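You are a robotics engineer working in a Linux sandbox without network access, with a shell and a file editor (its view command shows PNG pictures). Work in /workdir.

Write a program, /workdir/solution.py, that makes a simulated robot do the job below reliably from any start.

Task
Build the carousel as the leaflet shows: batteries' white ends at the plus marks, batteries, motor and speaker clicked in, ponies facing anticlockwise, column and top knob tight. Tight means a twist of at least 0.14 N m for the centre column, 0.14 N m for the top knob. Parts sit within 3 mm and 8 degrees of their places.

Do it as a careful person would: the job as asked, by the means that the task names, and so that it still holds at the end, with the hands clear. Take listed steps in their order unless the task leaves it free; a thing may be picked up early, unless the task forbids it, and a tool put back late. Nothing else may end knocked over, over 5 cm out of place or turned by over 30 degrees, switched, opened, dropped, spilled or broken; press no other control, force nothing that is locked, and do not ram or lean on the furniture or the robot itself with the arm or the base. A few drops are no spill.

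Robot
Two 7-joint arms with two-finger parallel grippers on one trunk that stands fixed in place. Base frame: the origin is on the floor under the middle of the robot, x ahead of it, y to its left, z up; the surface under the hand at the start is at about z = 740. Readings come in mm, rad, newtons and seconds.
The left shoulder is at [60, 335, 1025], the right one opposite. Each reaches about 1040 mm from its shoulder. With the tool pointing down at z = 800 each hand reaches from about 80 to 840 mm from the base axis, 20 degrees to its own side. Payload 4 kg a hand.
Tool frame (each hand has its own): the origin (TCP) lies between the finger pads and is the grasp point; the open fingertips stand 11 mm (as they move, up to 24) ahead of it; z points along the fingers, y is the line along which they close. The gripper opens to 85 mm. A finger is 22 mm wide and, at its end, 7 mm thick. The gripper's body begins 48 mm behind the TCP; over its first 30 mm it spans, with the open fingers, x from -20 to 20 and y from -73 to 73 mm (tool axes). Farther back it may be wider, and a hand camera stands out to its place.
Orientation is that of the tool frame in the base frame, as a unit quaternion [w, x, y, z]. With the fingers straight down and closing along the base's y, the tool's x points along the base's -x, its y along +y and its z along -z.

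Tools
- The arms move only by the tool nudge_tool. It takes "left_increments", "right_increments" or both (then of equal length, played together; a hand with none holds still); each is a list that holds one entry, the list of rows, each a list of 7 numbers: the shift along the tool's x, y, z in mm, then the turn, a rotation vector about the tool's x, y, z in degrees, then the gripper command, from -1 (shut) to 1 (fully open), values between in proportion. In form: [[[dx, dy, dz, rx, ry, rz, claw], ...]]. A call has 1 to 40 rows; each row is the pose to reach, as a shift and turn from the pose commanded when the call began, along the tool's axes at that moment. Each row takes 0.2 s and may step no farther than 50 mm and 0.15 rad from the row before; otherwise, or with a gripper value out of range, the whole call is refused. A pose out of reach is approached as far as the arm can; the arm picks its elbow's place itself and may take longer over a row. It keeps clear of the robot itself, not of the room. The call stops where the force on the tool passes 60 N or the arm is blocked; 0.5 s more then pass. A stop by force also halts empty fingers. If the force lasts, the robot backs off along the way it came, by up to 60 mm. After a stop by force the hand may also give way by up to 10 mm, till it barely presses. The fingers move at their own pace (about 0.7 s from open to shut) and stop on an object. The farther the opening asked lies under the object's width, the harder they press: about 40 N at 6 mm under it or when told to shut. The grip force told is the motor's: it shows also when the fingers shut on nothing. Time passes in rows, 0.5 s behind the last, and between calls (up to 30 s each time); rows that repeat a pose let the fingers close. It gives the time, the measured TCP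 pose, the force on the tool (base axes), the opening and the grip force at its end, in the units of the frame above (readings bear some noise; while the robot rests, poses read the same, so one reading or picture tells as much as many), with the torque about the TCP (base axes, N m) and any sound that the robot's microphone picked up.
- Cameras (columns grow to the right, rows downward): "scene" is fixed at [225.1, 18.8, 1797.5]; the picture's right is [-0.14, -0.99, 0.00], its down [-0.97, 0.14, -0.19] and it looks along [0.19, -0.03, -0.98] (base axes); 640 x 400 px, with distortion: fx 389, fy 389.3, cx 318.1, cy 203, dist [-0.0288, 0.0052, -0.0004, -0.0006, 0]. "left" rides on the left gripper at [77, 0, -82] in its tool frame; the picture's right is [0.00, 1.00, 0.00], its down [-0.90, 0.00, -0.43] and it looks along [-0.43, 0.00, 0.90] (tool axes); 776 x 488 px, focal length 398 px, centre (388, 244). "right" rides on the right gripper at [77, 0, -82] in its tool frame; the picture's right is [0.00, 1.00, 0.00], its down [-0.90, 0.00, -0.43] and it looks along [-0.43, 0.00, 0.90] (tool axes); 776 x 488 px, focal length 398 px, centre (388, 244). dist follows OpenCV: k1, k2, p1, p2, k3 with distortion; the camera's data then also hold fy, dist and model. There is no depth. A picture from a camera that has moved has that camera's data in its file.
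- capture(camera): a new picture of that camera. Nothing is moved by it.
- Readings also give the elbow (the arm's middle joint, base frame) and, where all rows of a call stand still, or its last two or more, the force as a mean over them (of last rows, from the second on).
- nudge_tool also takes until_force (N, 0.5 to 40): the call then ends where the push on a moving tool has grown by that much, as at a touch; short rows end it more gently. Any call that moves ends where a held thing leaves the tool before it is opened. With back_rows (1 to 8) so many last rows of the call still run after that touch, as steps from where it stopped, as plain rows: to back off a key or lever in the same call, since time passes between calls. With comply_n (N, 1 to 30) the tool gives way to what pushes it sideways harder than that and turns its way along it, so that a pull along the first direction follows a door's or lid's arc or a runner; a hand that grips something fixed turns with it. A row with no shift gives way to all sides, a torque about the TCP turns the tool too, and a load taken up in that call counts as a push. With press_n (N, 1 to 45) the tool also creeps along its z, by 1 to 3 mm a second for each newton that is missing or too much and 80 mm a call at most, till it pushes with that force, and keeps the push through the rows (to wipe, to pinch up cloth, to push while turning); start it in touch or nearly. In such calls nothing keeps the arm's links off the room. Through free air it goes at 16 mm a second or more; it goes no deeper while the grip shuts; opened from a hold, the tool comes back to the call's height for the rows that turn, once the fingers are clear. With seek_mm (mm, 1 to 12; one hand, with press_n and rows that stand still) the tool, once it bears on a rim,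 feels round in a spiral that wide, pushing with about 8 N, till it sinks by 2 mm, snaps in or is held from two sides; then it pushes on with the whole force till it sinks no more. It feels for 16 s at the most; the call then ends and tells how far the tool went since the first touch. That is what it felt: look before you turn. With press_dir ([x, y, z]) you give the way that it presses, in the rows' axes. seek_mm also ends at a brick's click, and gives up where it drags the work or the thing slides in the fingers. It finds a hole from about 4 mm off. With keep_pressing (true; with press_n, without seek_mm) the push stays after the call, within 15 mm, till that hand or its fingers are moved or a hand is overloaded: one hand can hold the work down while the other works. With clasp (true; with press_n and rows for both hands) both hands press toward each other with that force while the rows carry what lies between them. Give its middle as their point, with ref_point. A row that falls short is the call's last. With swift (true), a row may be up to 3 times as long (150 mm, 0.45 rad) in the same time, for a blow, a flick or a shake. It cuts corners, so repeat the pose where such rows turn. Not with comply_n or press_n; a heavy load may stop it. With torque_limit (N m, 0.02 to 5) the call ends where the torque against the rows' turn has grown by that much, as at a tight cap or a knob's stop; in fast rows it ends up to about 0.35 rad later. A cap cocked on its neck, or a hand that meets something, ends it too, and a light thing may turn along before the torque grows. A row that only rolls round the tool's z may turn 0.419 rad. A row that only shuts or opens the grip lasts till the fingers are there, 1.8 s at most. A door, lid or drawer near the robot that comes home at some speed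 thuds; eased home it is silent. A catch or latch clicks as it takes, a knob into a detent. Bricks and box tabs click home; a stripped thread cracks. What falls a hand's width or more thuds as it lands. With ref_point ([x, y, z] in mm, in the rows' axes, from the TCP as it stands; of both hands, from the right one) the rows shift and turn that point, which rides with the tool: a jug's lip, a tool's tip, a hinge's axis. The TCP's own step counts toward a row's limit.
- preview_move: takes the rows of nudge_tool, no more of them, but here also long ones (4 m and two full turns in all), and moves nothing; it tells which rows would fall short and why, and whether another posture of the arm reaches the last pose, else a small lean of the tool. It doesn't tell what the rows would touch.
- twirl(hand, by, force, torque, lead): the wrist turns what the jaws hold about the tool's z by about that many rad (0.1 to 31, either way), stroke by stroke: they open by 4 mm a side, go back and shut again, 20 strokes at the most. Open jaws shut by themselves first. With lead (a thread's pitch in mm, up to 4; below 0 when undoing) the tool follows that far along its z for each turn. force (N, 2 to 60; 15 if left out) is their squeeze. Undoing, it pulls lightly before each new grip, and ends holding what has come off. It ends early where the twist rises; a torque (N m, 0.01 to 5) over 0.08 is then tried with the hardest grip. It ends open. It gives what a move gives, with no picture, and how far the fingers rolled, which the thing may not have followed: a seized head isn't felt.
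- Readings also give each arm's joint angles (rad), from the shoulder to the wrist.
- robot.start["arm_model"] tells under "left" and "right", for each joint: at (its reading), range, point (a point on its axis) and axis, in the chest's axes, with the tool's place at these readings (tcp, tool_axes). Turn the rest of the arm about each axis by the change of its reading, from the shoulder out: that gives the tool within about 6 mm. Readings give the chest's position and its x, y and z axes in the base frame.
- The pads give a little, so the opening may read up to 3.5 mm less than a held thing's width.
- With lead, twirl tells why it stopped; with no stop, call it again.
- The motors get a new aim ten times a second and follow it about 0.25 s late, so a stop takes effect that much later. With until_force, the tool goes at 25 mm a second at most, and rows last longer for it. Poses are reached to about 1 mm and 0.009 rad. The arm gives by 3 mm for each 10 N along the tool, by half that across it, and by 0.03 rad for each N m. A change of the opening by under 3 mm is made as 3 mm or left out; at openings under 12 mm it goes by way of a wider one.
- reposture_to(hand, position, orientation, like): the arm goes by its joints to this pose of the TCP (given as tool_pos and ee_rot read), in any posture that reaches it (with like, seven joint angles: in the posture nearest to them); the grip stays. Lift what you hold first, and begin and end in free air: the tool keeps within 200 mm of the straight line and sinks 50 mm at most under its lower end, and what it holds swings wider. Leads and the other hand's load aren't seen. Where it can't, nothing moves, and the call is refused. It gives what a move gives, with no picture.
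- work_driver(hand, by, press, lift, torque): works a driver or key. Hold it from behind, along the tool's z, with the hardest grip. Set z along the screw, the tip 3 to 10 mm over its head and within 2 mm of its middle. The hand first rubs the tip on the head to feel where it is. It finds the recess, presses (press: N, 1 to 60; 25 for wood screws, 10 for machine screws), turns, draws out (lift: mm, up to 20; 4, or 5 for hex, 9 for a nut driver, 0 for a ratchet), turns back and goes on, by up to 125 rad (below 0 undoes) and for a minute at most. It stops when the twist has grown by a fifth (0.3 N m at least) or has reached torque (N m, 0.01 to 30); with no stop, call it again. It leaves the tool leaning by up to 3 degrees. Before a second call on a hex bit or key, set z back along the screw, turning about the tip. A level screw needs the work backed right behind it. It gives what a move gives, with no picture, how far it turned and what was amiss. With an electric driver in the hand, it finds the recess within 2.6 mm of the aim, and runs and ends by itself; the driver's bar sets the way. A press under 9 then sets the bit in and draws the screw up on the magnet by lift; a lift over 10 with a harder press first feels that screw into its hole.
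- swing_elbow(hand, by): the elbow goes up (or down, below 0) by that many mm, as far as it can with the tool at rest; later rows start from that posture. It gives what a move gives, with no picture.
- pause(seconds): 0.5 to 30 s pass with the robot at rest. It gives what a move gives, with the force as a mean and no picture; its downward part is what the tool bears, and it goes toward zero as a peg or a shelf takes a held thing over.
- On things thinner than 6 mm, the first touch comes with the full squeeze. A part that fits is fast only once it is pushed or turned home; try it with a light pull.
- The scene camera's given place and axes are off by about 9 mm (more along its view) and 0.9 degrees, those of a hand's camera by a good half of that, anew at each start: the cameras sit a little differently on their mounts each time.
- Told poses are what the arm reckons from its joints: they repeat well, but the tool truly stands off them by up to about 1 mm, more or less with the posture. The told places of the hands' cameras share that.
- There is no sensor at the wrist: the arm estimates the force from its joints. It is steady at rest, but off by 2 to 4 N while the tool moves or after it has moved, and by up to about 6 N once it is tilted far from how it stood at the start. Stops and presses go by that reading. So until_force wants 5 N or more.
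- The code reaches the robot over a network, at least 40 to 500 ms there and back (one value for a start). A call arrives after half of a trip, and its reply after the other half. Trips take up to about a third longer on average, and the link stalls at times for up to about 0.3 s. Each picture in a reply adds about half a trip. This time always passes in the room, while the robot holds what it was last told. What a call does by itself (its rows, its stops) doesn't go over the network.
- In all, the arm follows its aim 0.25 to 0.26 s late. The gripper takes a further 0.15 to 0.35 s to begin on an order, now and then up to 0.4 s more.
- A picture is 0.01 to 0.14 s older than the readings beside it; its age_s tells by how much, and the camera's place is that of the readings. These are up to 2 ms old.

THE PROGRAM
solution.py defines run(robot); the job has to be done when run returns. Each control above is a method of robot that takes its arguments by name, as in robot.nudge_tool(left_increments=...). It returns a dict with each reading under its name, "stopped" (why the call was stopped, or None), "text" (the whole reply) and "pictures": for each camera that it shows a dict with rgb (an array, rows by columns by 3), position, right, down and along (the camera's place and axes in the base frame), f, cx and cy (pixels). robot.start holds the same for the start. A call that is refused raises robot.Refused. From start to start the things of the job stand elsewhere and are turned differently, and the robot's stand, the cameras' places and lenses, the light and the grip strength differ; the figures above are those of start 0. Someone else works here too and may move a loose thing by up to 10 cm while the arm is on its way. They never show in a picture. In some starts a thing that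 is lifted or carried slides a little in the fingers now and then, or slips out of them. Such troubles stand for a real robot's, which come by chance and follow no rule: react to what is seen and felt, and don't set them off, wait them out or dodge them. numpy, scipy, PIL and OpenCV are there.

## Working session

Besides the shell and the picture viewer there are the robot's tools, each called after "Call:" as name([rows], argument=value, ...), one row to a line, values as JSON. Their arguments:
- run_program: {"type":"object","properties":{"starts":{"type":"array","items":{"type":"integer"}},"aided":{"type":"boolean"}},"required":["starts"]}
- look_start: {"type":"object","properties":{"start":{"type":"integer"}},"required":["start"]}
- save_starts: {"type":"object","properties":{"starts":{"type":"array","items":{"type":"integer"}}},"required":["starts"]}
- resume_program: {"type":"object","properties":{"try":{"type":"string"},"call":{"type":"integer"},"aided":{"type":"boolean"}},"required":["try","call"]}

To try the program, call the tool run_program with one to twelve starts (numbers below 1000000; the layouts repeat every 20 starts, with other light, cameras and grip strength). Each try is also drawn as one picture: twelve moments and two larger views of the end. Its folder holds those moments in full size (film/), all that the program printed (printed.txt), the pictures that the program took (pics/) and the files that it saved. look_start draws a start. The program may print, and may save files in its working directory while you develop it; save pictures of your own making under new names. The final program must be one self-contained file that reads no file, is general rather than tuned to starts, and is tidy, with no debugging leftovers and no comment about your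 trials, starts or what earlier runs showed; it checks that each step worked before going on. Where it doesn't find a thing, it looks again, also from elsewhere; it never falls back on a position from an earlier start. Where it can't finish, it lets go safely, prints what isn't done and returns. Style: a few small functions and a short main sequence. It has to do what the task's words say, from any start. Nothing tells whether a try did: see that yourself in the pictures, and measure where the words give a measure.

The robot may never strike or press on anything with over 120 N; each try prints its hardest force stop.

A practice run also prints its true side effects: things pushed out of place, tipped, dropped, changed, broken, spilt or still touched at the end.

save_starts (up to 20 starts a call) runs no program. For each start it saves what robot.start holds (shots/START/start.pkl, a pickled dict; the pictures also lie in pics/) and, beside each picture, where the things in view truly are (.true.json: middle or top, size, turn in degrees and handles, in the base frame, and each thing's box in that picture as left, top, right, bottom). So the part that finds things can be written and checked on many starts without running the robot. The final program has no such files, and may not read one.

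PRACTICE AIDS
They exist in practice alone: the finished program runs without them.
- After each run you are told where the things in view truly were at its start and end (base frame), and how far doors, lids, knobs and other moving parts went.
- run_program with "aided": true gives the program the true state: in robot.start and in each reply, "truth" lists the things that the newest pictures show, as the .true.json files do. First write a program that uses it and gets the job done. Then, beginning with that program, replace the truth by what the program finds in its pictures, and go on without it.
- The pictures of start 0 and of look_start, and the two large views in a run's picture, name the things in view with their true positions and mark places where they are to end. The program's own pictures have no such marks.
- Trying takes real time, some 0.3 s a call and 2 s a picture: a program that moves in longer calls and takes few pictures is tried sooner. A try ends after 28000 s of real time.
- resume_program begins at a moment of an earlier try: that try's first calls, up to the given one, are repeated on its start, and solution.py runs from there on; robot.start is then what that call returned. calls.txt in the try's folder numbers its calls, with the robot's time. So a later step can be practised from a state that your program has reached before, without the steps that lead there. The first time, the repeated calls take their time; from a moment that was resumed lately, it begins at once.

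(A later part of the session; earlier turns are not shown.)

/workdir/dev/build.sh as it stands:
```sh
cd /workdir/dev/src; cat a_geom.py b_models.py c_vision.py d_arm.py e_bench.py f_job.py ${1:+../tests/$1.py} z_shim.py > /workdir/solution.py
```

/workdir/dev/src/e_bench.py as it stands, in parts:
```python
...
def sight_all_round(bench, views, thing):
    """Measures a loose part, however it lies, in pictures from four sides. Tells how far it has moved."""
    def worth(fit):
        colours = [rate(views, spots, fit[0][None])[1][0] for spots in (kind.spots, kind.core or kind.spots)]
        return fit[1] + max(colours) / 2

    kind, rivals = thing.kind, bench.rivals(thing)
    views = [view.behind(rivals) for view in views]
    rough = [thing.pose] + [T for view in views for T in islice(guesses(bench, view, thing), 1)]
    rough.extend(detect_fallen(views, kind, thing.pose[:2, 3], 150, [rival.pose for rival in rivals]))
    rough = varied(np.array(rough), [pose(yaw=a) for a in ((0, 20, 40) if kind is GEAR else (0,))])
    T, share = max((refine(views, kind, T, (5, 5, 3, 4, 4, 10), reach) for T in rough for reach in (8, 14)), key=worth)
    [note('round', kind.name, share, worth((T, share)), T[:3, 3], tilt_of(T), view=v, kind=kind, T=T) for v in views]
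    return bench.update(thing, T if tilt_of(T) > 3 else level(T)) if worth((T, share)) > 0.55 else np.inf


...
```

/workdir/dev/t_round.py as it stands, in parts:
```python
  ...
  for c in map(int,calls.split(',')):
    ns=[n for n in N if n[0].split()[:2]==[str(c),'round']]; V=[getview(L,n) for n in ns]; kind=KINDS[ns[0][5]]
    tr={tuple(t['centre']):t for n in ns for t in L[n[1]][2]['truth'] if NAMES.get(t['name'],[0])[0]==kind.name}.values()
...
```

```bash
cd /workdir/dev; cat src/f_job.py src/z_shim.py; cat tests/drop.py
```

```text
# ---------------------------------------------------------------- choosing a grip

LEANS = (0, 4, -4, 8, -8, 14, -14, 20, -20)
IMPOSSIBLE = 1000.0


@dataclass
class Plan:
    """A move of a thing: the arm, its tool's pose in the thing's frame, the width gripped and the pose at the end."""
    cost: float
    thing: Thing = None
    arm: Arm = None
    grip: np.ndarray = None
    width: float = 0.0
    target: np.ndarray = None
    final: bool = False


def cheapest(plans):
    return min(plans, key=lambda plan: plan.cost, default=Plan(np.inf))


def dearer(plan, by):
    return replace(plan, cost=plan.cost + by)


def opening_for(thing, width):
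    """A part that has been handled is measured from all sides, and may lie in a tight spot."""
    return width + (7 if thing.handled else 14)


def grips_on(thing, step):
    """Ways to grip a thing for a step, or just to shift it: the tool's pose in its frame, the width and a cost."""
    def grip(turn, lean, along=0.0, aside=0.0):
        tips = pose(*kind.tips) @ pose(along, 0, 9 * abs(np.sin(np.radians(lean))), turn)
        return tips @ pose(aside, pitch=180 + lean) @ pose(z=-TIP)

    kind = thing.kind
    if thing.fallen:
        for side, lean in product((1, -1), range(20, 91, 5)):
            raised = 11 * np.cos(np.radians(lean)) - min(kind.width / 2 + 1.5, 9.3)
            yield grip(heading(side * thing.pose[2]), side * lean, aside=side * raised), kind.width, 0
        return
    for lean in [0] if step and step.fastening == "screw" else LEANS:
        for turn, skew in product(kind.grips, range(-kind.leeway, kind.leeway + 1, 15)):
            yield grip(turn + skew, lean), kind.width, (skew / 17) ** 2
        for (along, turn, width), flip in product(() if step else kind.spare_grips, (0, 180)):
            yield grip(turn + flip, lean, along), width, 3


def pose_cost(arm, T, rise, points, tight, roomy):
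    """How awkward it is for the arm to come straight down to this pose."""
    stretch, lean = arm.stretch(pose(z=rise) @ T), tilt_of(T @ DOWN)
    bearing, roll = heading(T[:3, 3] - arm.shoulder), abs(arm.split(T)[5])
    if not 300 < stretch < REACH or roll > MAX_ROLL - 3 or lean > 58:
        return IMPOSSIBLE
    points = apply(T, points)
    return (max(0, stretch - 680) / 20 + (roll / 100) ** 4 + max(0, -arm.sign * bearing - 45) / 8 + lean / 4
            + 30 * (tight(points) < 0).any() + 3 * (tight(points) < 0).sum() + 0.2 * (roomy(points) < 0).sum())


def plan_move(bench, thing, target, step=None):
    """The best way for one arm to take the thing to the target, or to a pose that looks the same."""
    def putting_cost(arm, T, width):
        key = arm, width, tuple(T.round(3).flat)
        if key not in known:
            known[key] = pose_cost(arm, T, step.entry if step else 15, hand_points(width + 4.5), *reliefs)
        return known[key]

    reliefs, known, plans = (bench.relief(0.5, thing), bench.relief(10, thing)), {}, []
    ends = [target @ pose(yaw=spin) for spin in range(0, 360 if tilt_of(target) < 3 else 1, thing.kind.period or 15)]
    for arm, (grip, width, cost) in product(bench.arms, grips_on(thing, step)):
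        cost += pose_cost(arm, thing.pose @ grip, 25, hand_points(opening_for(thing, width)), *reliefs)
        for change in [pose(z=-TIP) @ inv(grip) @ failed @ pose(z=TIP) for failed in thing.failed]:
            cost += 9 * (abs(change[1, 1]) > 0.85 and norm(change[:3, 3]) < 8)
        if cost < IMPOSSIBLE:
            plans += [Plan(cost + putting_cost(arm, end @ grip, width), thing, arm, grip, width, end, bool(step))
                      for end in ends]
    return cheapest(plans)


def free_places(bench, thing, near, radius):
    """A few places, well apart, where the bare mat has room for the thing."""
    places, gaps = lattice(range(340, 661, 20), range(-400, 401, 20), TABLE), bench.relief(8, thing)
    disc = np.vstack([ring(r, 0, 16) for r in np.linspace(5, radius + 15, 5)])
    bare = np.max([np.prod(spot_match([view], TABLE_TOP, disc, places), axis=0) for view in bench.views.values()], axis=0)
    chosen = []
    for place in sorted(places[bare > 0.85], key=lambda place: apart(place, near)):
        if gaps(apply(place, disc[:, :3])).min() > -1 and all(apart(place, other) > 50 for other in chosen):
            chosen.append(place)
    return chosen[:8]


def plan_relays(bench, thing, step, seat):
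    """Moves that stand the thing on the mat, where it can be gripped anew for the step."""
    start = thing.pose
    for place in free_places(bench, thing, pose(480), thing.kind.radius):
        for turn in range(0, thing.kind.period or 1, 60):
            first = plan_move(bench, thing, place @ pose(yaw=yaw_of(start) + turn))
            if first.cost < IMPOSSIBLE:
                thing.pose = first.target
                second, thing.pose = plan_move(bench, thing, seat, step), start
                yield dearer(first, second.cost + 10)


def plan_layings(bench, thing):
    """Moves that lay a fallen thing crosswise in the open, where it is easy to stand up."""
    lying = pose(-thing.kind.height / 2, pitch=90) @ pose(yaw=180 - heading(thing.pose[2]))
    height = -apply(lying, np.vstack(thing.kind.solids))[:, 2].min()
    for place, turn in product(free_places(bench, thing, pose(520), thing.kind.height / 2 - 10), (90, -90)):
        yield dearer(plan_move(bench, thing, place @ pose(z=height, yaw=turn) @ lying), 55)


def plan_fitting(bench, thing, step):
    """The best first move toward the step's seat: straight there, or by way of the mat."""
    seat = bench.built(step.anchor).pose @ step.seat
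    plan = Plan(np.inf) if thing.fallen else plan_move(bench, thing, seat, step)
    if plan.cost > 22:
        plan = cheapest([plan, *plan_relays(bench, thing, step, seat)])
    return cheapest([plan, *plan_layings(bench, thing)]) if thing.fallen else plan


def plan_step(bench, step):
    """The best first move for the handiest part that the step can use. One that has been handled is seen to first."""
    things = bench.loose(step.kind)
    plan = cheapest(dearer(plan_fitting(bench, thing, step), 80 * thing.misses - 45 * thing.handled) for thing in things)
    if plan.cost > IMPOSSIBLE / 2:
        for thing in things:
            thing.misses += 2
        raise Trouble(f"no {step.kind.name} was found within reach")
    return plan


# ---------------------------------------------------------------- handling

PITCH = 1.0
TIGHT = 0.14
NUDGES = [(0, 0), (-0.7, 0), (0.7, 0), (-1.6, 0), (1.6, 0), (0, 0), (0, 0.8), (0, -0.8), (0, 1.6), (0, -1.6),
          (-2.6, 0), (2.6, 0)]


def shut_on(arm, kind, width):
    arm.set_fingers(0)
    if abs(arm.width - width) > 3:
        raise Trouble(f"the fingers missed the {kind.name}")


def pick(bench, plan):
    arm, thing, kind = plan.arm, plan.thing, plan.thing.kind
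    goal, opening = thing.pose @ plan.grip, max(13, opening_for(thing, plan.width))
    top = apply(thing.pose, np.vstack(kind.solids))[:, 2].max()
    thing.handled = True
    thing.failed.append(plan.grip)
    arm.set_fingers(opening)
    travel(bench, arm, arm.within_reach(pose(z=top + 8 - apply(goal, hand_points(opening))[:, 2].min()) @ goal))
    if arm.slide(goal, 5, settle=1, until_force=10) and arm.tool[2, 3] > goal[2, 3] + 3:
        raise Trouble(f"the fingers met something beside the {kind.name}")
    shut_on(arm, kind, plan.width)
    arm.load, arm.hold, arm.clicked, thing.failed = thing, inv(plan.grip), False, []
    note('gripped', kind.name, arm.width, arm.reading('grasp_force'))
    arm.rise(22, 8)


def release(arm):
    """Lets go and draws the fingers up clear of the thing."""
    thing, arm.load = arm.load, None
    thing.pose = level(arm.tool @ arm.hold)
    arm.set_fingers(max(arm.width + 4.5, 13))
    arm.rise(thing.kind.height - thing.kind.tips[2] + 8)


def check_hold(arm, view):
    """Measures how the part sits in the fingers: as it was gripped, or slid if that fits the picture better."""
    kind, held, pads = arm.load.kind, view.tool @ arm.hold, view.tool @ pose(z=TIP - 5)
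    T, share = refine([view], kind, held, (3, 0.5, 0.15, 0.5, 1, 3), 8, pads)
    for reach in (8, 14, 24):
        slid, better = refine([view], kind, held, (3, 0.7, 2, 1.5, 5, 6), reach, pads)
        if better > share + 0.05:
            T, share = slid, better
    note('hold', kind.name, to_step(inv(pads) @ T @ inv(held) @ pads), share, view=view, kind=kind, T=T)
    if share > 0.35:
        arm.hold = inv(view.tool) @ T
    view.hide(kind.solids, view.tool @ arm.hold)


def put_down(bench, arm, place):
    thing = arm.load
    travel(bench, arm, arm.within_reach(pose(z=20) @ place @ inv(arm.hold)))
    check_hold(arm, arm.look())
    arm.slide(arm.within_reach(pose(z=8) @ place @ inv(arm.hold)), settle=2)
    arm.sink(pose(z=-15) @ arm.aim, 6)
    release(arm)
    thing.pose = place


def line_up(bench, arm, step, seat):
    """Holds the part just above its seat, by a picture of both. Returns the tool's pose with the part seated."""
    anchor = bench.built(step.anchor)
    for height in (12, 20, 12):
        travel(bench, arm, arm.within_reach(pose(z=step.entry + height) @ anchor.pose @ seat @ inv(arm.hold)))
        view = arm.look()
        check_hold(arm, view)
        if step.kind.radius > 40 or sight(bench, view, anchor) < 10:
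            return nearest_turn(step.kind, anchor.pose @ seat, arm.aim @ arm.hold) @ inv(arm.hold)
    anchor.misses += 1
    raise Trouble(f"the {step.anchor.name} is not where it was")


def insert(bench, arm, step, seat):
    """Lowers the part into its seat, trying a little to each side if it catches."""
    for nudge in NUDGES:
        goal = line_up(bench, arm, step, seat) @ pose(*nudge)
        arm.slide(pose(z=step.entry) @ goal, settle=2)
        arm.sink(pose(z=-9) @ goal, 6 if step.fastening else 10)
        note('insert', step.kind.name, nudge, arm.tool[:3, 3] - goal[:3, 3], arm.clicked, 'z', (arm.tool @ arm.hold)[2, 3] - TABLE)
        if -5 < arm.tool[2, 3] - goal[2, 3] < step.slack or arm.clicked:
            return
    raise Trouble(f"the {step.kind.name} did not go in")


def click_in(arm):
    """Presses the part home: in the grip, rubbing it to and fro if it catches, and then with the closed fingertips."""
    kind, start = arm.load.kind, arm.aim
    for shift in (0, 2, -2):
        if not arm.clicked and kind is not MOTOR:
            arm.sink(pose(z=-18) @ start @ pose(shift), 24, 1.5)
    release(arm)
    for force in (25, 32, 39):
        if not arm.clicked:
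            above = arm.aim
            arm.set_fingers(0)
            arm.sink(pose(z=-10 - 0.65 * force) @ above, force, 1.5)
            arm.slide(above)
    if not arm.clicked:
        raise Trouble(f"the {kind.name} did not click in")


def press_and_turn(arm, axis, sweep, limit):
    """Turns clockwise about the upright axis, pressing so that the base stays put. Tells whether the limit came."""
    start = pose(z=arm.tool[2, 3] - arm.aim[2, 3] - 5) @ arm.aim
    turns = np.r_[0, np.linspace(0, sweep, int(sweep / 8.3) + 2)]
    return arm.follow([axis @ pose(z=-PITCH * a / 360, yaw=-a) @ inv(axis) @ start for a in turns], torque_limit=limit)


def screw_down(arm):
    """Turns the part stroke by stroke till it is tight.

    The twist is the torque that goes when the fingers open. Once they slip, it reads about 0.6 of what they gave.
    """
    thing, arm.load, twists = arm.load, None, []
    kind, axis, height = thing.kind, level(arm.aim @ arm.hold), arm.tool[2, 3]
    thing.pose = axis
    for _ in range(32):
        roll = arm.split(arm.aim)[5]
        stiff = twists and twists[-1] > 0.5 * TIGHT
        if stiff or press_and_turn(arm, axis, max(1, roll + MAX_ROLL - 20), 0.22):
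            press_and_turn(arm, axis, 15, 0.7)
        loaded, rolled = arm.reading("moment")[2], arm.split(arm.aim)[5]
        arm.set_fingers(kind.width + 8)
        twists.append(loaded - arm.reading("moment")[2])
        note('stroke', roll, arm.split(arm.tool)[[2, 5]], height, 'twist', twists[-1])
        if twists[-1] > 1.3 * TIGHT or sum(twist > 0.7 * TIGHT for twist in twists[-4:]) == 4:
            arm.rise(kind.height - kind.tips[2] + 13)
            return
        height -= PITCH * (roll - rolled) / 360
        arm.slide(arm.join(np.r_[axis[:2, 3], height, 0, 0, rolled if rolled > -60 else MAX_ROLL - 5]))
        shut_on(arm, kind, kind.width)
    raise Trouble(f"the {kind.name} did not get tight")


def fasten(arm, step):
    """Clicks or screws the part in, and lets it go. A part that may be on its thread is not picked up again."""
    if step.fastening == "click":
        click_in(arm)
    elif step.fastening == "screw":
        try:
            screw_down(arm)
        except Trouble as trouble:
            raise Failure(trouble) from trouble
    else:
        release(arm)


def is_seated(bench, arm, step, seat, thing):
    """Tells whether a picture shows the part in its seat."""
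    anchor = bench.built(step.anchor)
    for sidestep in SIDESTEPS:
        thing.pose = anchor.pose @ seat
        view = view_of(bench, arm, thing, arm.aim, sidestep)
        if thing.kind.radius < 40:
            sight(bench, view.behind([thing]), anchor)
        T, share = refine([view], thing.kind, anchor.pose @ seat, (20, 20, 0, 0, 0, 3))
        miss = to_step(inv(anchor.pose @ seat) @ T)
        note('confirm', miss, share, view=view, kind=thing.kind, T=T)
        if share > 0.4 and norm(miss[:2]) < 3 + thing.kind.radius // 40 * 3 and abs(miss[5]) < 8:
            return True
    return False


# ---------------------------------------------------------------- the job

TRIES = 9


def bring_near(bench):
    """Shifts the base a little if no arm could well stand upright over the finished carousel."""
    def stretch(T):
        return min(arm.stretch(T @ pose(z=215) @ DOWN) for arm in bench.arms)

    base = bench.built(BASE)
    gaps = bench.relief(6, base)
    places = [pose(*shift) @ bench.home for r in (0, 20, 30, 40) for shift in ring(r, 0)[:, :2]]
    places = [T for T in places if gaps(apply(T, ring(BASE.radius, 0, 90)[:, :3])).min() > -1]
    place = min(places + [base.pose], key=stretch)
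    if stretch(base.pose) > max(REACH - 15, stretch(place) + 5):
        plan = plan_move(bench, base, place)
        note('near', stretch(base.pose), stretch(place), plan.cost)
        if plan.cost < 30:
            inspect(bench, plan.arm, base, base.pose @ plan.grip)
            pick(bench, plan)
            put_down(bench, plan.arm, place)


def fetch(bench, step):
    """Picks up a part for the step in a grip that suits its seat. Returns the plan and the seat, told against the anchor."""
    anchor = bench.built(step.anchor)
    if anchor.misses or all(thing.misses > 1 for thing in bench.loose(step.kind)):
        find_again(bench, step.kind, anchor)
    for _ in range(8):
        plan = plan_step(bench, step)
        note('plan', step.kind.name, plan.arm.side, plan.cost, plan.final, plan.arm.split(plan.thing.pose @ plan.grip).round(), plan.arm.split(plan.target @ plan.grip).round())
        seat = inv(anchor.pose) @ plan.target
        if plan.final and (step.kind.radius > 40 or step is STEPS[0] or plan.thing.handled):
            if not inspect(bench, plan.arm, anchor, plan.target @ plan.grip):
                continue
        if inspect(bench, plan.arm, plan.thing, plan.thing.pose @ plan.grip):
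            pick(bench, plan)
            if plan.final:
                return plan, seat
            put_down(bench, plan.arm, plan.target)
    raise Trouble(f"the {step.kind.name} could not be gripped as it is needed")


def fit_part(bench, step):
    """Takes a loose part to its seat, fastens it there and checks it."""
    if step.kind in (BATTERY, GEAR):
        bring_near(bench)
    plan, seat = fetch(bench, step)
    insert(bench, plan.arm, step, seat)
    fasten(plan.arm, step)
    if not is_seated(bench, plan.arm, step, seat, plan.thing):
        if not step.fastening:
            raise Trouble(f"the {step.kind.name} is not in its place")
        print(f"The {step.kind.name} was felt to be fast, but no picture confirms its place.")
    bench.build(plan.thing, bench.built(step.anchor).pose @ seat)


def get_ready(bench):
    """Calibrates both cameras on the large parts, and then finds everything."""
    bench.views.clear()
    survey(bench, [BASE, TURNTABLE, CANOPY, COLUMN, LEAFLET])
    for arm in reversed(bench.arms):
        calibrate(bench, arm)
    bench.things.clear()
    survey(bench, PARTS + FIXTURES)
    bench.home = bench.built(BASE).pose


def let_go(bench):
    """Sets whatever is held down on a free place of the mat, and opens the fingers."""
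    for arm in bench.arms:
        if arm.load:
            thing = arm.load
            reliefs = bench.relief(0.5, thing), bench.relief(10, thing)
            places = [thing.pose] if thing.pose[2, 3] < TABLE + 2 and tilt_of(thing.pose) < 3 else []
            places += [T @ pose(yaw=turn) for T in free_places(bench, thing, arm.aim, thing.kind.radius) for turn in range(0, 360, 45)]
            costs = [pose_cost(arm, T @ inv(arm.hold), 20, hand_points(arm.width + 14), *reliefs) for T in places]
            put_down(bench, arm, places[np.argmin(np.maximum(costs, 15))] if places else level(thing.pose))
        elif arm.opening == 0:
            arm.set_fingers(arm.width + 13)


def persist(bench, action, *arguments):
    """Runs the action; after any trouble it lets go and begins anew."""
    for _ in range(TRIES):
        try:
            let_go(bench)
            return action(bench, *arguments)
        except Trouble as trouble:
            print(f"Trouble: {trouble}.")
    raise Failure(f"{TRIES} tries did not work")


def run(robot):
    bench, to_do = Bench(robot), list(STEPS)
    try:
        persist(bench, get_ready)
        while to_do:
            persist(bench, fit_part, to_do[0])
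            to_do.pop(0)
        print("The carousel is built.")
    except Failure as failure:
        print(f"Giving up, as {failure}. Not done: {', '.join(step.kind.name for step in to_do)}.")
    for arm in bench.arms:
        with suppress(Failure):
            persist(bench, park, arm)


# ---- practice shim ----
import pickle as _pickle, traceback as _tb
np.set_printoptions(precision=2, suppress=True, linewidth=200)
_N = [0]; _NOTES = []
def note(*a, view=None, kind=None, T=None):
    text = f'{_N[0]:4d} ' + ' '.join(f'{x:.2f}' if isinstance(x, (float, np.floating)) else str(x) for x in a)
    if not _NOTES: _NOTES.extend([open('notes.txt', 'w'), open('notes.pkl', 'wb')])
    _NOTES[0].write(text + '\n'); _NOTES[0].flush()
    if view is not None:
        _pickle.dump((text, view.n, view.arm.mount, view.arm.mat, view.arm.width, kind.name, T), _NOTES[1]); _NOTES[1].flush()
_print = print
def print(*a):
    note('PRINT', *a); _print(_N[0], *a)
_vinit = View.__init__
def _vi(s, *a):
    _vinit(s, *a); s.n = _N[0]
View.__init__ = _vi
def debug_hold(arm):
    arm.look()
class _Log:
    def __init__(s, robot):
        s.r = robot; s.Refused = robot.Refused; s.start = robot.start; s.f = open('log.pkl', 'wb')
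        s.put('start', {}, robot.start)
    def put(s, name, kw, r):
        if isinstance(r, dict):
            r = dict(r); r['pictures'] = {c: {k: v for k, v in p.items() if k != 'rgb'} for c, p in (r.get('pictures') or {}).items()}
            for l in r['text'].split('\n'):
                if l and not l.startswith(('t:', 'left_', 'right_', 'chest', 'taken')) and 'allow a turn' not in l and 'as much as was asked' not in l: note('   >', l[:230])
        _pickle.dump((name, kw, r), s.f); s.f.flush()
    def __getattr__(s, name):
        def call(**kw):
            _N[0] += 1
            try: r = getattr(s.r, name)(**kw)
            except s.Refused as e:
                s.put(name, kw, str(e)); raise
            s.put(name, kw, r); return r
        return call
_run = run
def run(robot):
    try: _run(_Log(robot))
    except Trouble as e: print('TROUBLE', e)


_pick = pick; _dropped = {}; _rng = []
def pick(bench, plan):
    _pick(bench, plan)
    arm, thing = plan.arm, plan.thing; kind = thing.kind
    if not _rng: _rng.append(np.random.default_rng(int(abs(bench.home[1, 3]) * 10)))
    rng = _rng[0]
    if len(thing.tried) == 1 and _dropped.get(kind, 0) < (3 if kind is PONY else 1) and kind is not BASE:
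        _dropped[kind] = _dropped.get(kind, 0) + 1
        arm.rise(rng.uniform(0, 20))
        if kind in (COLUMN, KNOB): arm.slide(arm.within_reach(arm.aim @ about((0, 0, TIP), pose(pitch=15 if kind is COLUMN else 35))))
        arm.load = None; arm.opening = kind.width + 14
        d = rng.normal(size=2) * (8 if kind is PONY else 12)
        arm.slide(arm.within_reach(pose(*d, 15) @ arm.aim), 5)
        thing.pose = pose(*(arm.tool @ arm.hold - thing.pose)[:2, 3]) @ thing.pose
        raise Trouble('test drop of ' + kind.name)
```

```bash
cd /workdir/dev; cat vn.py lg.py ed.py lint.py; ls /workdir/runs | tail -20
```

```text
# vn.py run [regex] : crops of the noted fits
from tv import *
import re
KINDS={k.name:k for k in globals().values() if isinstance(k,Kind)}
def notes(run):
    f=open(f'/workdir/runs/{run}/notes.pkl','rb'); N=[]
    while True:
        try: N.append(pickle.load(f))
        except EOFError: return N
def getview(L,n):
    text,i,mount,mat,width,kind,T=n; p=list(L[i][2]['pictures'].values())[0]; p=dict(p,rgb=rgb(p))
    if 'B' not in L[0][1]: L[0][1]['B']=brackets(L)
    return mkview(types.SimpleNamespace(mount=mount,mat=mat,width=width),p,L[0][1]['B'][L[i][1]['camera']])
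if __name__=='__main__':
    ims=[]; size=int(os.environ.get('S',250))
    for run in sys.argv[1].split(','):
        L=rlog(run)
        for n in notes(run):
            if re.search(sys.argv[2] if len(sys.argv)>2 else '',n[0]):
                ims.append(label(crop(getview(L,n),KINDS[n[5]],n[6],os.environ.get('W','edges'),size),n[0][:30]))
    show(ims[:36],1500//size)
import sys
from rl import *
L=rlog(sys.argv[1]); a,b=int(sys.argv[2]),int(sys.argv[3]); names=sys.argv[4].split(',') if len(sys.argv)>4 else []
for i,(n,kw,r) in enumerate(L):
    if i<a or i>b: continue
    if not isinstance(r,dict): print(i,n,r); continue
    tr=[(t['name'][:8],[int(x) for x in t['centre']],round(t['yaw']),t.get('tilt')) for t in r.get('truth',[]) if t['name'] in names]
    if 't' not in r or n=='capture': print(i,n,[p['file'].split('/')[-1] for p in r['pictures'].values()],tr); continue
    s='right' if 'right_increments' in kw else 'left'
    rows=kw.get(s+'_increments',[[]])[0]
    print(i,s[0],len(rows),*[f'{k[:5]}={v}' for k,v in kw.items() if 'incr' not in k],'STOP' if r['stopped'] else '',np.array(r[s+'_tool_pos']),'j7',round(np.degrees(r[s+'_joint angles'][6])),'w',r[s+'_grip_width'],r[s+'_grasp_force'],'F',r[s+'_contact_force'],'M',r[s+'_moment'][2],*tr)
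import re
def sub(f,a,b,n=1):
    p=f'/workdir/dev/src/{f}.py'; s=open(p).read(); assert s.count(a)>=1,('missing',a); assert n==0 or s.count(a)==n,('many',a,s.count(a)); open(p,'w').write(s.replace(a,b))
def between(f,a,b,new):
    p=f'/workdir/dev/src/{f}.py'; s=open(p).read(); i=s.index(a); j=s.index(b,i+1) if b else len(s); open(p,'w').write(s[:i]+new+s[j:])
import ast,builtins
src=open('/workdir/solution.py').read(); t=ast.parse(src)
names={n.id for n in ast.walk(t) if isinstance(n,ast.Name) and isinstance(n.ctx,ast.Load)}
defs={n.id for n in ast.walk(t) if isinstance(n,ast.Name) and not isinstance(n.ctx,ast.Load)}|{n.name for n in ast.walk(t) if isinstance(n,(ast.FunctionDef,ast.ClassDef,ast.ExceptHandler))}|{n.arg for n in ast.walk(t) if isinstance(n,ast.arg)}|{(n.asname or n.name) for n in ast.walk(t) if isinstance(n,ast.alias)}
attrs={n.attr for n in ast.walk(t) if isinstance(n,ast.Attribute)}
print('undefined',names-defs-set(dir(builtins))); print('unused',defs-names-attrs)
print('long',[i+1 for i,l in enumerate(src.split('\n')) if len(l)>120 and 'note(' not in l])
020_start2
020_start4
020_start5
020_start6
020_start7
024_start11
024_start154
024_start8
025_start0
025_start10
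025_start13
025_start154
025_start18
025_start5
025_start6
025_start9
026_start12
026_start15
026_start18
026_start9
```

```bash
cd /workdir/dev; sed -i 's/; kind=KINDS\[ns\[0\]\[5\]\]/; kind=KINDS[ns[0][5]]\n    for v in V: v.n=0/' t_round.py; sh build.sh; mkdir -p /tmp/fake; timeout 550 python t_round.py 026_start12:404,414,441,457,480,593,629,640,659,939 026_start18:307
```

```text
 404 round pony 0.61 1.01 [469.16 289.3  744.07] 6.68 9s True [468. 285. 786.] [([416.0, 284.0, 787.0], 8), ([467.0, 284.0, 787.0], 7), ([465.0, 201.0, 786.0], 37), ([466.0, 151.0, 787.0], 8)]
 414 round pony 0.64 1.06 [417.5  290.7  744.37] 7.88 9s True [416. 285. 786.] [([416.0, 284.0, 787.0], 8), ([467.0, 284.0, 787.0], 7), ([465.0, 201.0, 786.0], 37), ([466.0, 151.0, 787.0], 8)]
 441 round pony 0.70 1.07 [467.37 226.36 751.01] 35.92 8s True [466. 202. 785.] [([416.0, 284.0, 787.0], 8), ([467.0, 284.0, 787.0], 7), ([465.0, 201.0, 786.0], 37), ([466.0, 151.0, 787.0], 8)]
 457 round pony 0.67 1.02 [466.53 226.49 751.3 ] 36.00 9s True [465. 202. 785.] [([416.0, 284.0, 787.0], 8), ([467.0, 284.0, 787.0], 7), ([465.0, 201.0, 786.0], 37), ([466.0, 151.0, 787.0], 8)]
 480 round pony 0.59 0.81 [467.12 238.23 754.83] 74.37 8s True [467. 198. 766.] [([416.0, 284.0, 787.0], 8), ([467.0, 283.0, 787.0], 8), ([467.0, 197.0, 767.0], 77)]
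 593 round pony 0.61 1.02 [467.02 290.04 744.2 ] 8.22 10s True [467. 284. 786.] [([416.0, 284.0, 787.0], 8), ([467.0, 283.0, 787.0], 8)]
 629 round pony 0.39 0.40 [588.87 -32.92 804.02] 69.48 6s False [778. 123. 782.] [([416.0, 284.0, 787.0], 8)]
 640 round pony 0.53 0.56 [780.45 122.49 781.31] 18.23 8s True [767. 123. 821.] [([416.0, 284.0, 787.0], 8)]
 659 round pony 0.55 0.58 [780.4 122.3 781.8] 32.49 7s True [758. 122. 817.] [([416.0, 284.0, 787.0], 8)]
 939 round pony 0.42 0.43 [ 375.42 -218.55  751.32] 6.82 8s False [519. -81. 782.] [([416.0, 284.0, 787.0], 8)]
 307 round centre column 0.63 0.95 [ 576.15 -390.5   750.42] 89.95 9s True [ 515. -392.  750.] [([514.0, -392.0, 751.0], 90)]
```

```bash
cd /workdir/dev; for r in 026_start12 026_start18 026_start15 026_start9; do echo -n "$r:"; grep ' round ' ../runs/$r/notes.txt | grep -v pony | awk '{print $1}' | uniq | tr '\n' ',' | sed 's/,$/ /'; done > /tmp/args; cat /tmp/args; echo; timeout 570 python t_round.py $(cat /tmp/args)
```

```text
026_start12:86,124,160,170,210,220,258,295 026_start18:62,72,129,169,179,222,260,270,307,371,435,499,563,627 026_start15:84,94,114,128,143,158,172,187 026_start9:61,71,124,134,172,243,309,374,487 
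  86 round battery 0.89 1.25 [ 523.8  -351.9   739.75] 0.45 5s True [ 524. -352.  747.] [([524.0, -352.0, 747.0], 7)]
 124 round speaker 0.88 1.28 [365.3  164.39 740.46] 0.23 7s True [365. 164. 746.] []
 160 round motor 0.77 1.07 [345.23  44.76 739.92] 1.25 6s True [345.  45. 747.] []
 170 round motor 0.84 1.12 [345.46  44.32 739.77] 0.80 5s True [345.  44. 747.] []
 210 round crown gear 0.97 1.38 [ 688.52 -130.19  740.3 ] 0.24 9s True [ 689. -130.  748.] []
 220 round crown gear 0.93 1.33 [ 688.43 -130.11  740.3 ] 0.31 9s True [ 688. -130.  748.] []
 258 round turntable 0.85 1.30 [608.33 236.89 740.02] 0.08 14s True [608. 237. 748.] []
 295 round centre column 0.85 1.28 [ 698.63 -360.98  741.1 ] 0.06 10s True [ 699. -361.  803.] []
  62 round battery 0.83 1.16 [557.1  105.58 739.78] 0.98 5s True [557. 106. 747.] [([557.0, 104.0, 747.0], 42)]
  72 round battery 0.88 1.23 [556.96 105.37 739.51] 0.91 4s True [557. 105. 747.] [([557.0, 104.0, 747.0], 42)]
 129 round speaker 0.94 1.34 [422.18 -17.45 740.47] 0.55 7s True [422. -17. 746.] []
 169 round motor 0.82 1.15 [440.92 -79.74 740.61] 1.27 5s True [441. -80. 748.] []
 179 round motor 0.79 1.08 [441.01 -79.4  740.37] 0.87 5s True [441. -79. 748.] []
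 222 round crown gear 0.96 1.39 [ 473.97 -518.86  739.49] 0.26 8s True [ 474. -519.  747.] []
 260 round turntable 0.86 1.28 [678.56 175.92 739.86] 0.06 12s True [679. 176. 748.] []
 270 round turntable 0.86 1.28 [678.85 175.88 740.22] 0.04 12s True [679. 176. 748.] []
 307 round centre column 0.63 0.95 [ 576.15 -390.5   750.42] 89.95 9s True [ 515. -392.  750.] [([514.0, -392.0, 751.0], 90)]
 371 round centre column 0.70 1.12 [ 575.95 -390.3   750.4 ] 90.52 10s True [ 514. -392.  750.] [([514.0, -392.0, 751.0], 90)]
 435 round centre column 0.72 1.13 [ 575.94 -390.44  750.49] 89.94 11s True [ 514. -392.  751.] [([514.0, -392.0, 751.0], 90)]
 499 round centre column 0.66 1.07 [ 575.98 -390.47  750.37] 89.41 10s True [ 514. -392.  751.] [([514.0, -392.0, 751.0], 90)]
 563 round centre column 0.69 1.10 [ 576.09 -390.37  750.38] 90.12 10s True [ 515. -392.  750.] [([514.0, -392.0, 751.0], 90)]
 627 round centre column 0.71 1.12 [ 575.94 -390.34  750.76] 90.47 11s True [ 514. -392.  750.] [([514.0, -392.0, 751.0], 90)]
  84 round battery 0.89 1.22 [360.57  67.11 740.01] 0.45 5s True [361.  67. 747.] [([360.0, 66.0, 747.0], 32), ([550.0, 67.0, 755.0], 5)]
  94 round battery 0.89 1.23 [360.2   66.88 739.96] 0.36 5s True [360.  67. 747.] [([360.0, 66.0, 747.0], 32), ([550.0, 67.0, 755.0], 5)]
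 114 round battery 0.72 0.93 [464.71  17.62 740.04] 0.84 4s True [465.  18. 747.] [([465.0, 17.0, 747.0], 68), ([550.0, 67.0, 755.0], 5)]
 128 round battery 0.78 1.04 [462.24  18.67 740.07] 0.22 4s True [462.  19. 747.] [([462.0, 18.0, 747.0], 46), ([550.0, 67.0, 755.0], 5)]
 143 round battery 0.88 1.15 [462.65  18.96 739.81] 0.55 4s True [463.  19. 747.] [([462.0, 18.0, 747.0], 46), ([550.0, 67.0, 755.0], 5)]
 158 round battery 0.77 1.02 [462.2   18.65 739.97] 0.46 4s True [462.  19. 747.] [([462.0, 18.0, 747.0], 46), ([550.0, 67.0, 755.0], 5)]
 172 round battery 0.78 1.03 [462.25  18.72 740.06] 0.67 4s True [462.  19. 747.] [([462.0, 18.0, 747.0], 46), ([551.0, 67.0, 755.0], 5)]
 187 round battery 0.86 1.11 [462.48  18.97 739.56] 0.14 4s True [462.  19. 747.] [([462.0, 18.0, 747.0], 46), ([551.0, 67.0, 755.0], 6)]
  61 round battery 0.79 1.15 [512.14 140.66 740.49] 0.88 4s True [512. 141. 747.] [([513.0, 141.0, 747.0], 64)]
  71 round battery 0.78 1.14 [512.31 140.72 740.27] 0.47 4s True [512. 141. 747.] [([513.0, 141.0, 747.0], 64)]
 124 round speaker 0.96 1.41 [431.61 203.85 741.2 ] 0.20 7s True [432. 204. 747.] []
 134 round speaker 0.97 1.42 [431.67 203.7  741.32] 0.20 7s True [432. 204. 747.] []
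 172 round motor 0.11 0.21 [345.03 -25.94 745.22] 0.48 5s False [424.  92. 748.] [([166.0, 10.0, 60.0], 88)]
 243 round motor 0.32 0.38 [372.33 528.45 733.6 ] 2.85 5s False [400. 376. 748.] [([167.0, 8.0, 60.0], 79)]
 309 round motor 0.32 0.42 [811.03 -51.68 739.82] 6.28 4s False [825. -80. 748.] [([167.0, 8.0, 60.0], 79)]
 374 round motor 0.31 0.36 [467.38 365.4  743.06] 4.00 6s False [386. 323. 748.] [([167.0, 8.0, 59.0], 79)]
 487 round motor 0.08 0.28 [ 345.47 -303.07  714.08] 0.87 5s False [ 493. -288.  748.] [([167.0, 8.0, 59.0], 79)]
```

```bash
cd /workdir/dev; sed -i 's/if worth((T, share)) > 0.55 else/if worth((T, share)) > 0.68 else/' src/e_bench.py; sed -i 's/if len(thing.tried) == 1 and /if not getattr(thing, "dropped", 0) and /; s/        _dropped\[kind\] = _dropped.get(kind, 0) + 1/        _dropped[kind] = _dropped.get(kind, 0) + 1; thing.dropped = 1/' tests/drop.py; sh build.sh; python lint.py; rm -rf src_027; cp -r src src_027; df -h /workdir | tail -1; du -sh /workdir/runs
```

```text
undefined set()
unused {'debug_hold', '_', '_tb', '__getattr__'}
long [312, 332, 343, 598, 628, 1160, 1200, 1399, 1450, 1492, 1508]
/dev/vda        252G  3.6G   78G   5% /
1.8G	/workdir/runs
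```

Call:
run_program(starts=[46,49,50,53,54,56], aided=true)

```text
start 46: the program ran to its end; ended at 1116 s after 482 calls; force stops 0; side effects: none; picture: runs/027_start46/film.png
truly, at the start (base frame, mm): carousel base middle [681.0, 76.0, 768.0], turned 80.0 degrees; crown gear middle [651.0, -342.0, 748.0], turned -159.0 degrees; turntable middle [692.0, 397.0, 748.0], turned -91.0 degrees; pony middle [501.0, 385.0, 787.0], turned -112.0 degrees; pony middle [476.0, 324.0, 787.0], turned -112.0 degrees; pony middle [451.0, 263.0, 787.0], turned -112.0 degrees; pony middle [548.0, 366.0, 787.0], turned -112.0 degrees; pony middle [522.0, 305.0, 787.0], turned -112.0 degrees; pony middle [497.0, 244.0, 787.0], turned -112.0 degrees; striped canopy middle [650.0, -116.0, 760.0], turned -92.0 degrees; collar middle [819.0, -197.0, 744.0], turned -30.0 degrees; battery middle [508.0, -292.0, 747.0], turned 8.0 degrees; battery middle [490.0, 80.0, 747.0], turned 35.0 degrees; carousel motor middle [477.0, 163.0, 747.0], turned -113.0 degrees; speaker middle [621.0, 272.0, 746.0], turned 167.0 degrees; centre column middle [639.0, -281.0, 801.0], turned -91.0 degrees
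truly, at the end (base frame, mm): carousel base middle [652.0, 94.0, 768.0], turned 81.0 degrees; turntable middle [652.0, 94.0, 778.0], turned -99.0 degrees; striped canopy middle [653.0, 94.0, 872.0], turned -99.0 degrees; collar middle [652.0, 95.0, 896.0], turned -8.0 degrees; top knob middle [652.0, 94.0, 915.0], turned -28.0 degrees; bridge plate middle [597.0, -545.0, 746.0], turned -93.0 degrees; green plug middle [627.0, 680.0, 747.0], turned -90.0 degrees; pony stand middle [499.0, 315.0, 747.0], turned -112.0 degrees; winch case middle [697.0, -540.0, 763.0], turned -88.0 degrees
334 Trouble: the pony slipped out of the fingers.
481 The carousel is built.

start 49: the program ran to its end; ended at 181 s after 71 calls; force stops 0; side effects: none; picture: runs/027_start49/film.png
truly, at the start (base frame, mm): carousel base middle [645.0, 156.0, 768.0], turned -84.0 degrees; crown gear middle [411.0, -83.0, 748.0], turned -130.0 degrees; turntable middle [680.0, 361.0, 748.0], turned 12.0 degrees; pony middle [411.0, 415.0, 787.0], turned -96.0 degrees; pony middle [405.0, 350.0, 787.0], turned -96.0 degrees; pony middle [398.0, 284.0, 787.0], turned -96.0 degrees; pony middle [461.0, 410.0, 787.0], turned -96.0 degrees; pony middle [454.0, 345.0, 787.0], turned -96.0 degrees; pony middle [448.0, 279.0, 787.0], turned -96.0 degrees; striped canopy middle [656.0, -67.0, 760.0], turned 79.0 degrees; collar middle [525.0, 86.0, 744.0], turned -58.0 degrees; battery middle [506.0, 146.0, 747.0], turned 149.0 degrees; battery middle [490.0, -199.0, 747.0], turned -25.0 degrees; carousel motor middle [399.0, 81.0, 747.0], turned 23.0 degrees; speaker middle [425.0, 193.0, 746.0], turned 82.0 degrees; centre column middle [590.0, -223.0, 801.0],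 turned -62.0 degrees
truly, at the end (base frame, mm): carousel base middle [646.0, 155.0, 768.0], turned -84.0 degrees; crown gear middle [411.0, -83.0, 748.0], turned -130.0 degrees; turntable middle [680.0, 361.0, 748.0], turned 12.0 degrees; pony middle [411.0, 415.0, 787.0], turned -96.0 degrees; pony middle [405.0, 350.0, 787.0], turned -96.0 degrees; pony middle [398.0, 284.0, 787.0], turned -96.0 degrees; pony middle [461.0, 410.0, 787.0], turned -96.0 degrees; pony middle [454.0, 345.0, 787.0], turned -96.0 degrees; pony middle [448.0, 279.0, 787.0], turned -96.0 degrees; striped canopy middle [656.0, -67.0, 760.0], turned 79.0 degrees; collar middle [525.0, 86.0, 744.0], turned -58.0 degrees; battery middle [641.0, 197.0, 755.0], turned -84.0 degrees; battery middle [490.0, -199.0, 747.0], turned -25.0 degrees; carousel motor middle [399.0, 81.0, 747.0], turned 23.0 degrees; speaker middle [425.0, 193.0, 746.0], turned 82.0 degrees; centre column middle [590.0, -223.0, 801.0], turned -62.0 degrees
61 Trouble: the arm fell short of its goal.
62 Trouble: the arm fell short of its goal.
63 Trouble: the arm fell short of its goal.
64 Trouble: the arm fell short of its goal.
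65 Trouble: the arm fell short of its goal.
66 Trouble: the arm fell short of its goal.
67 Trouble: the arm fell short of its goal.
68 Trouble: the arm fell short of its goal.
69 Trouble: the arm fell short of its goal.
69 Giving up, as 9 tries did not work. Not done: battery, speaker, motor, crown gear, turntable, centre column, pony, pony, pony, pony, pony, pony, canopy, collar, top knob.

start 50: the program ran to its end; ended at 1037 s after 441 calls; force stops 0; side effects: none; picture: runs/027_start50/film.png
truly, at the start (base frame, mm): carousel base middle [622.0, 184.0, 768.0], turned -155.0 degrees; crown gear middle [357.0, -168.0, 748.0], turned 75.0 degrees; turntable middle [616.0, 414.0, 748.0], turned 89.0 degrees; pony middle [431.0, 461.0, 787.0], turned -103.0 degrees; pony middle [416.0, 397.0, 787.0], turned -103.0 degrees; pony middle [401.0, 333.0, 787.0], turned -103.0 degrees; pony middle [479.0, 450.0, 787.0], turned -103.0 degrees; pony middle [464.0, 386.0, 787.0], turned -103.0 degrees; pony middle [450.0, 322.0, 787.0], turned -103.0 degrees; striped canopy middle [560.0, -41.0, 760.0], turned 4.0 degrees; collar middle [501.0, -246.0, 744.0], turned -174.0 degrees; battery middle [365.0, 115.0, 747.0], turned -119.0 degrees; battery middle [550.0, -317.0, 747.0], turned 180.0 degrees; carousel motor middle [488.0, 110.0, 747.0], turned -2.0 degrees; speaker middle [420.0, 179.0, 746.0], turned -131.0 degrees; centre column middle [664.0, -171.0, 801.0], turned -69.0 degrees
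truly, at the end (base frame, mm): carousel base middle [622.0, 183.0, 768.0], turned -154.0 degrees; turntable middle [622.0, 184.0, 778.0], turned 85.0 degrees; striped canopy middle [622.0, 183.0, 872.0], turned 28.0 degrees; collar middle [621.0, 183.0, 896.0], turned -128.0 degrees; top knob middle [622.0, 183.0, 915.0], turned 50.0 degrees; bridge plate middle [497.0, -495.0, 746.0], turned -93.0 degrees; pony stand middle [440.0, 392.0, 747.0], turned -103.0 degrees; green plug middle [527.0, 730.0, 747.0], turned -90.0 degrees; winch case middle [597.0, -490.0, 763.0], turned -88.0 degrees
440 The carousel is built.

start 53: the program ran to its end; ended at 978 s after 447 calls; force stops 0; side effects: none; picture: runs/027_start53/film.png
truly, at the start (base frame, mm): carousel base middle [539.0, 147.0, 768.0], turned 81.0 degrees; crown gear middle [383.0, -9.0, 748.0], turned -1.0 degrees; turntable middle [532.0, 365.0, 748.0], turned -85.0 degrees; pony middle [296.0, 335.0, 787.0], turned -93.0 degrees; pony middle [294.0, 269.0, 787.0], turned -93.0 degrees; pony middle [291.0, 203.0, 787.0], turned -93.0 degrees; pony middle [346.0, 333.0, 787.0], turned -93.0 degrees; pony middle [343.0, 267.0, 787.0], turned -93.0 degrees; pony middle [341.0, 201.0, 787.0], turned -93.0 degrees; striped canopy middle [618.0, -83.0, 760.0], turned -90.0 degrees; collar middle [450.0, -160.0, 744.0], turned -21.0 degrees; battery middle [376.0, -139.0, 747.0], turned -66.0 degrees; battery middle [473.0, -51.0, 751.0], turned 31.0 degrees; carousel motor middle [285.0, 52.0, 747.0], turned 45.0 degrees; speaker middle [375.0, 127.0, 746.0], turned -17.0 degrees; centre column middle [602.0, -217.0, 801.0], turned -93.0 degrees
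truly, at the end (base frame, mm): carousel base middle [540.0, 143.0, 768.0], turned 81.0 degrees; turntable middle [540.0, 143.0, 778.0], turned -159.0 degrees; pony middle [490.0, 123.0, 816.0], turned -69.0 degrees; pony middle [532.0, 90.0, 816.0], turned -9.0 degrees; striped canopy middle [540.0, 143.0, 872.0], turned -100.0 degrees; collar middle [539.0, 143.0, 896.0], turned 61.0 degrees; top knob middle [540.0, 143.0, 915.0], turned 150.0 degrees; bridge plate middle [447.0, -495.0, 746.0], turned -93.0 degrees; winch case middle [547.0, -490.0, 763.0], turned -88.0 degrees; green plug middle [477.0, 730.0, 747.0], turned -90.0 degrees; pony stand middle [318.0, 268.0, 747.0], turned -93.0 degrees
446 The carousel is built.

start 54: the program ran to its end; ended at 1226 s after 542 calls; force stops 0; side effects: none; picture: runs/027_start54/film.png
truly, at the start (base frame, mm): carousel base middle [694.0, 55.0, 768.0], turned -92.0 degrees; crown gear middle [606.0, -397.0, 748.0], turned 132.0 degrees; turntable middle [709.0, 266.0, 748.0], turned -106.0 degrees; pony middle [445.0, 309.0, 787.0], turned -73.0 degrees; pony middle [465.0, 245.0, 787.0], turned -73.0 degrees; pony middle [484.0, 182.0, 787.0], turned -73.0 degrees; pony middle [493.0, 323.0, 787.0], turned -73.0 degrees; pony middle [513.0, 260.0, 787.0], turned -73.0 degrees; pony middle [532.0, 197.0, 787.0], turned -73.0 degrees; striped canopy middle [656.0, -193.0, 760.0], turned 176.0 degrees; collar middle [786.0, -328.0, 744.0], turned 64.0 degrees; battery middle [454.0, -170.0, 747.0], turned -82.0 degrees; battery middle [465.0, -231.0, 747.0], turned 90.0 degrees; carousel motor middle [430.0, -42.0, 747.0], turned 163.0 degrees; speaker middle [524.0, 55.0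, 746.0], turned 167.0 degrees; centre column middle [704.0, -337.0, 801.0], turned -114.0 degrees
truly, at the end (base frame, mm): carousel base middle [661.0, 71.0, 768.0], turned -91.0 degrees; turntable middle [661.0, 71.0, 778.0], turned -91.0 degrees; striped canopy middle [661.0, 72.0, 872.0], turned -151.0 degrees; collar middle [661.0, 71.0, 896.0], turned 91.0 degrees; top knob middle [661.0, 71.0, 915.0], turned -12.0 degrees; green plug middle [627.0, 630.0, 747.0], turned -90.0 degrees; winch case middle [697.0, -590.0, 763.0], turned -88.0 degrees; pony stand middle [488.0, 252.0, 747.0], turned -72.0 degrees
115 Trouble: the fingers missed the motor.
422 Trouble: the top knob slipped out of the fingers.
541 The carousel is built.

start 56: the program ran to its end; ended at 1023 s after 475 calls; force stops 0; side effects: none; picture: runs/027_start56/film.png
truly, at the start (base frame, mm): carousel base middle [588.0, 94.0, 768.0], turned -105.0 degrees; crown gear middle [381.0, -200.0, 748.0], turned 165.0 degrees; turntable middle [627.0, 325.0, 748.0], turned -34.0 degrees; pony middle [331.0, 269.0, 787.0], turned -87.0 degrees; pony middle [335.0, 203.0, 787.0], turned -87.0 degrees; pony middle [338.0, 137.0, 787.0], turned -87.0 degrees; pony middle [381.0, 271.0, 787.0], turned -87.0 degrees; pony middle [385.0, 205.0, 787.0], turned -87.0 degrees; pony middle [388.0, 139.0, 787.0], turned -87.0 degrees; striped canopy middle [600.0, -154.0, 760.0], turned -76.0 degrees; collar middle [468.0, -150.0, 744.0], turned 171.0 degrees; battery middle [501.0, -376.0, 747.0], turned 150.0 degrees; battery middle [391.0, -278.0, 747.0], turned 90.0 degrees; carousel motor middle [407.0, -32.0, 747.0], turned 101.0 degrees; speaker middle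 [443.0, 110.0, 746.0], turned 165.0 degrees; centre column middle [665.0, -296.0, 801.0], turned -95.0 degrees
truly, at the end (base frame, mm): carousel base middle [586.0, 93.0, 768.0], turned -106.0 degrees; turntable middle [586.0, 93.0, 778.0], turned -106.0 degrees; striped canopy middle [586.0, 93.0, 872.0], turned -47.0 degrees; collar middle [586.0, 94.0, 896.0], turned -160.0 degrees; centre column middle [586.0, 93.0, 847.0], turned -70.0 degrees; top knob middle [586.0, 93.0, 915.0], turned -178.0 degrees; bridge plate middle [497.0, -595.0, 746.0], turned -93.0 degrees; green plug middle [527.0, 630.0, 747.0], turned -90.0 degrees; winch case middle [597.0, -590.0, 763.0], turned -88.0 degrees
146 Trouble: the fingers missed the turntable.
474 The carousel is built.
```

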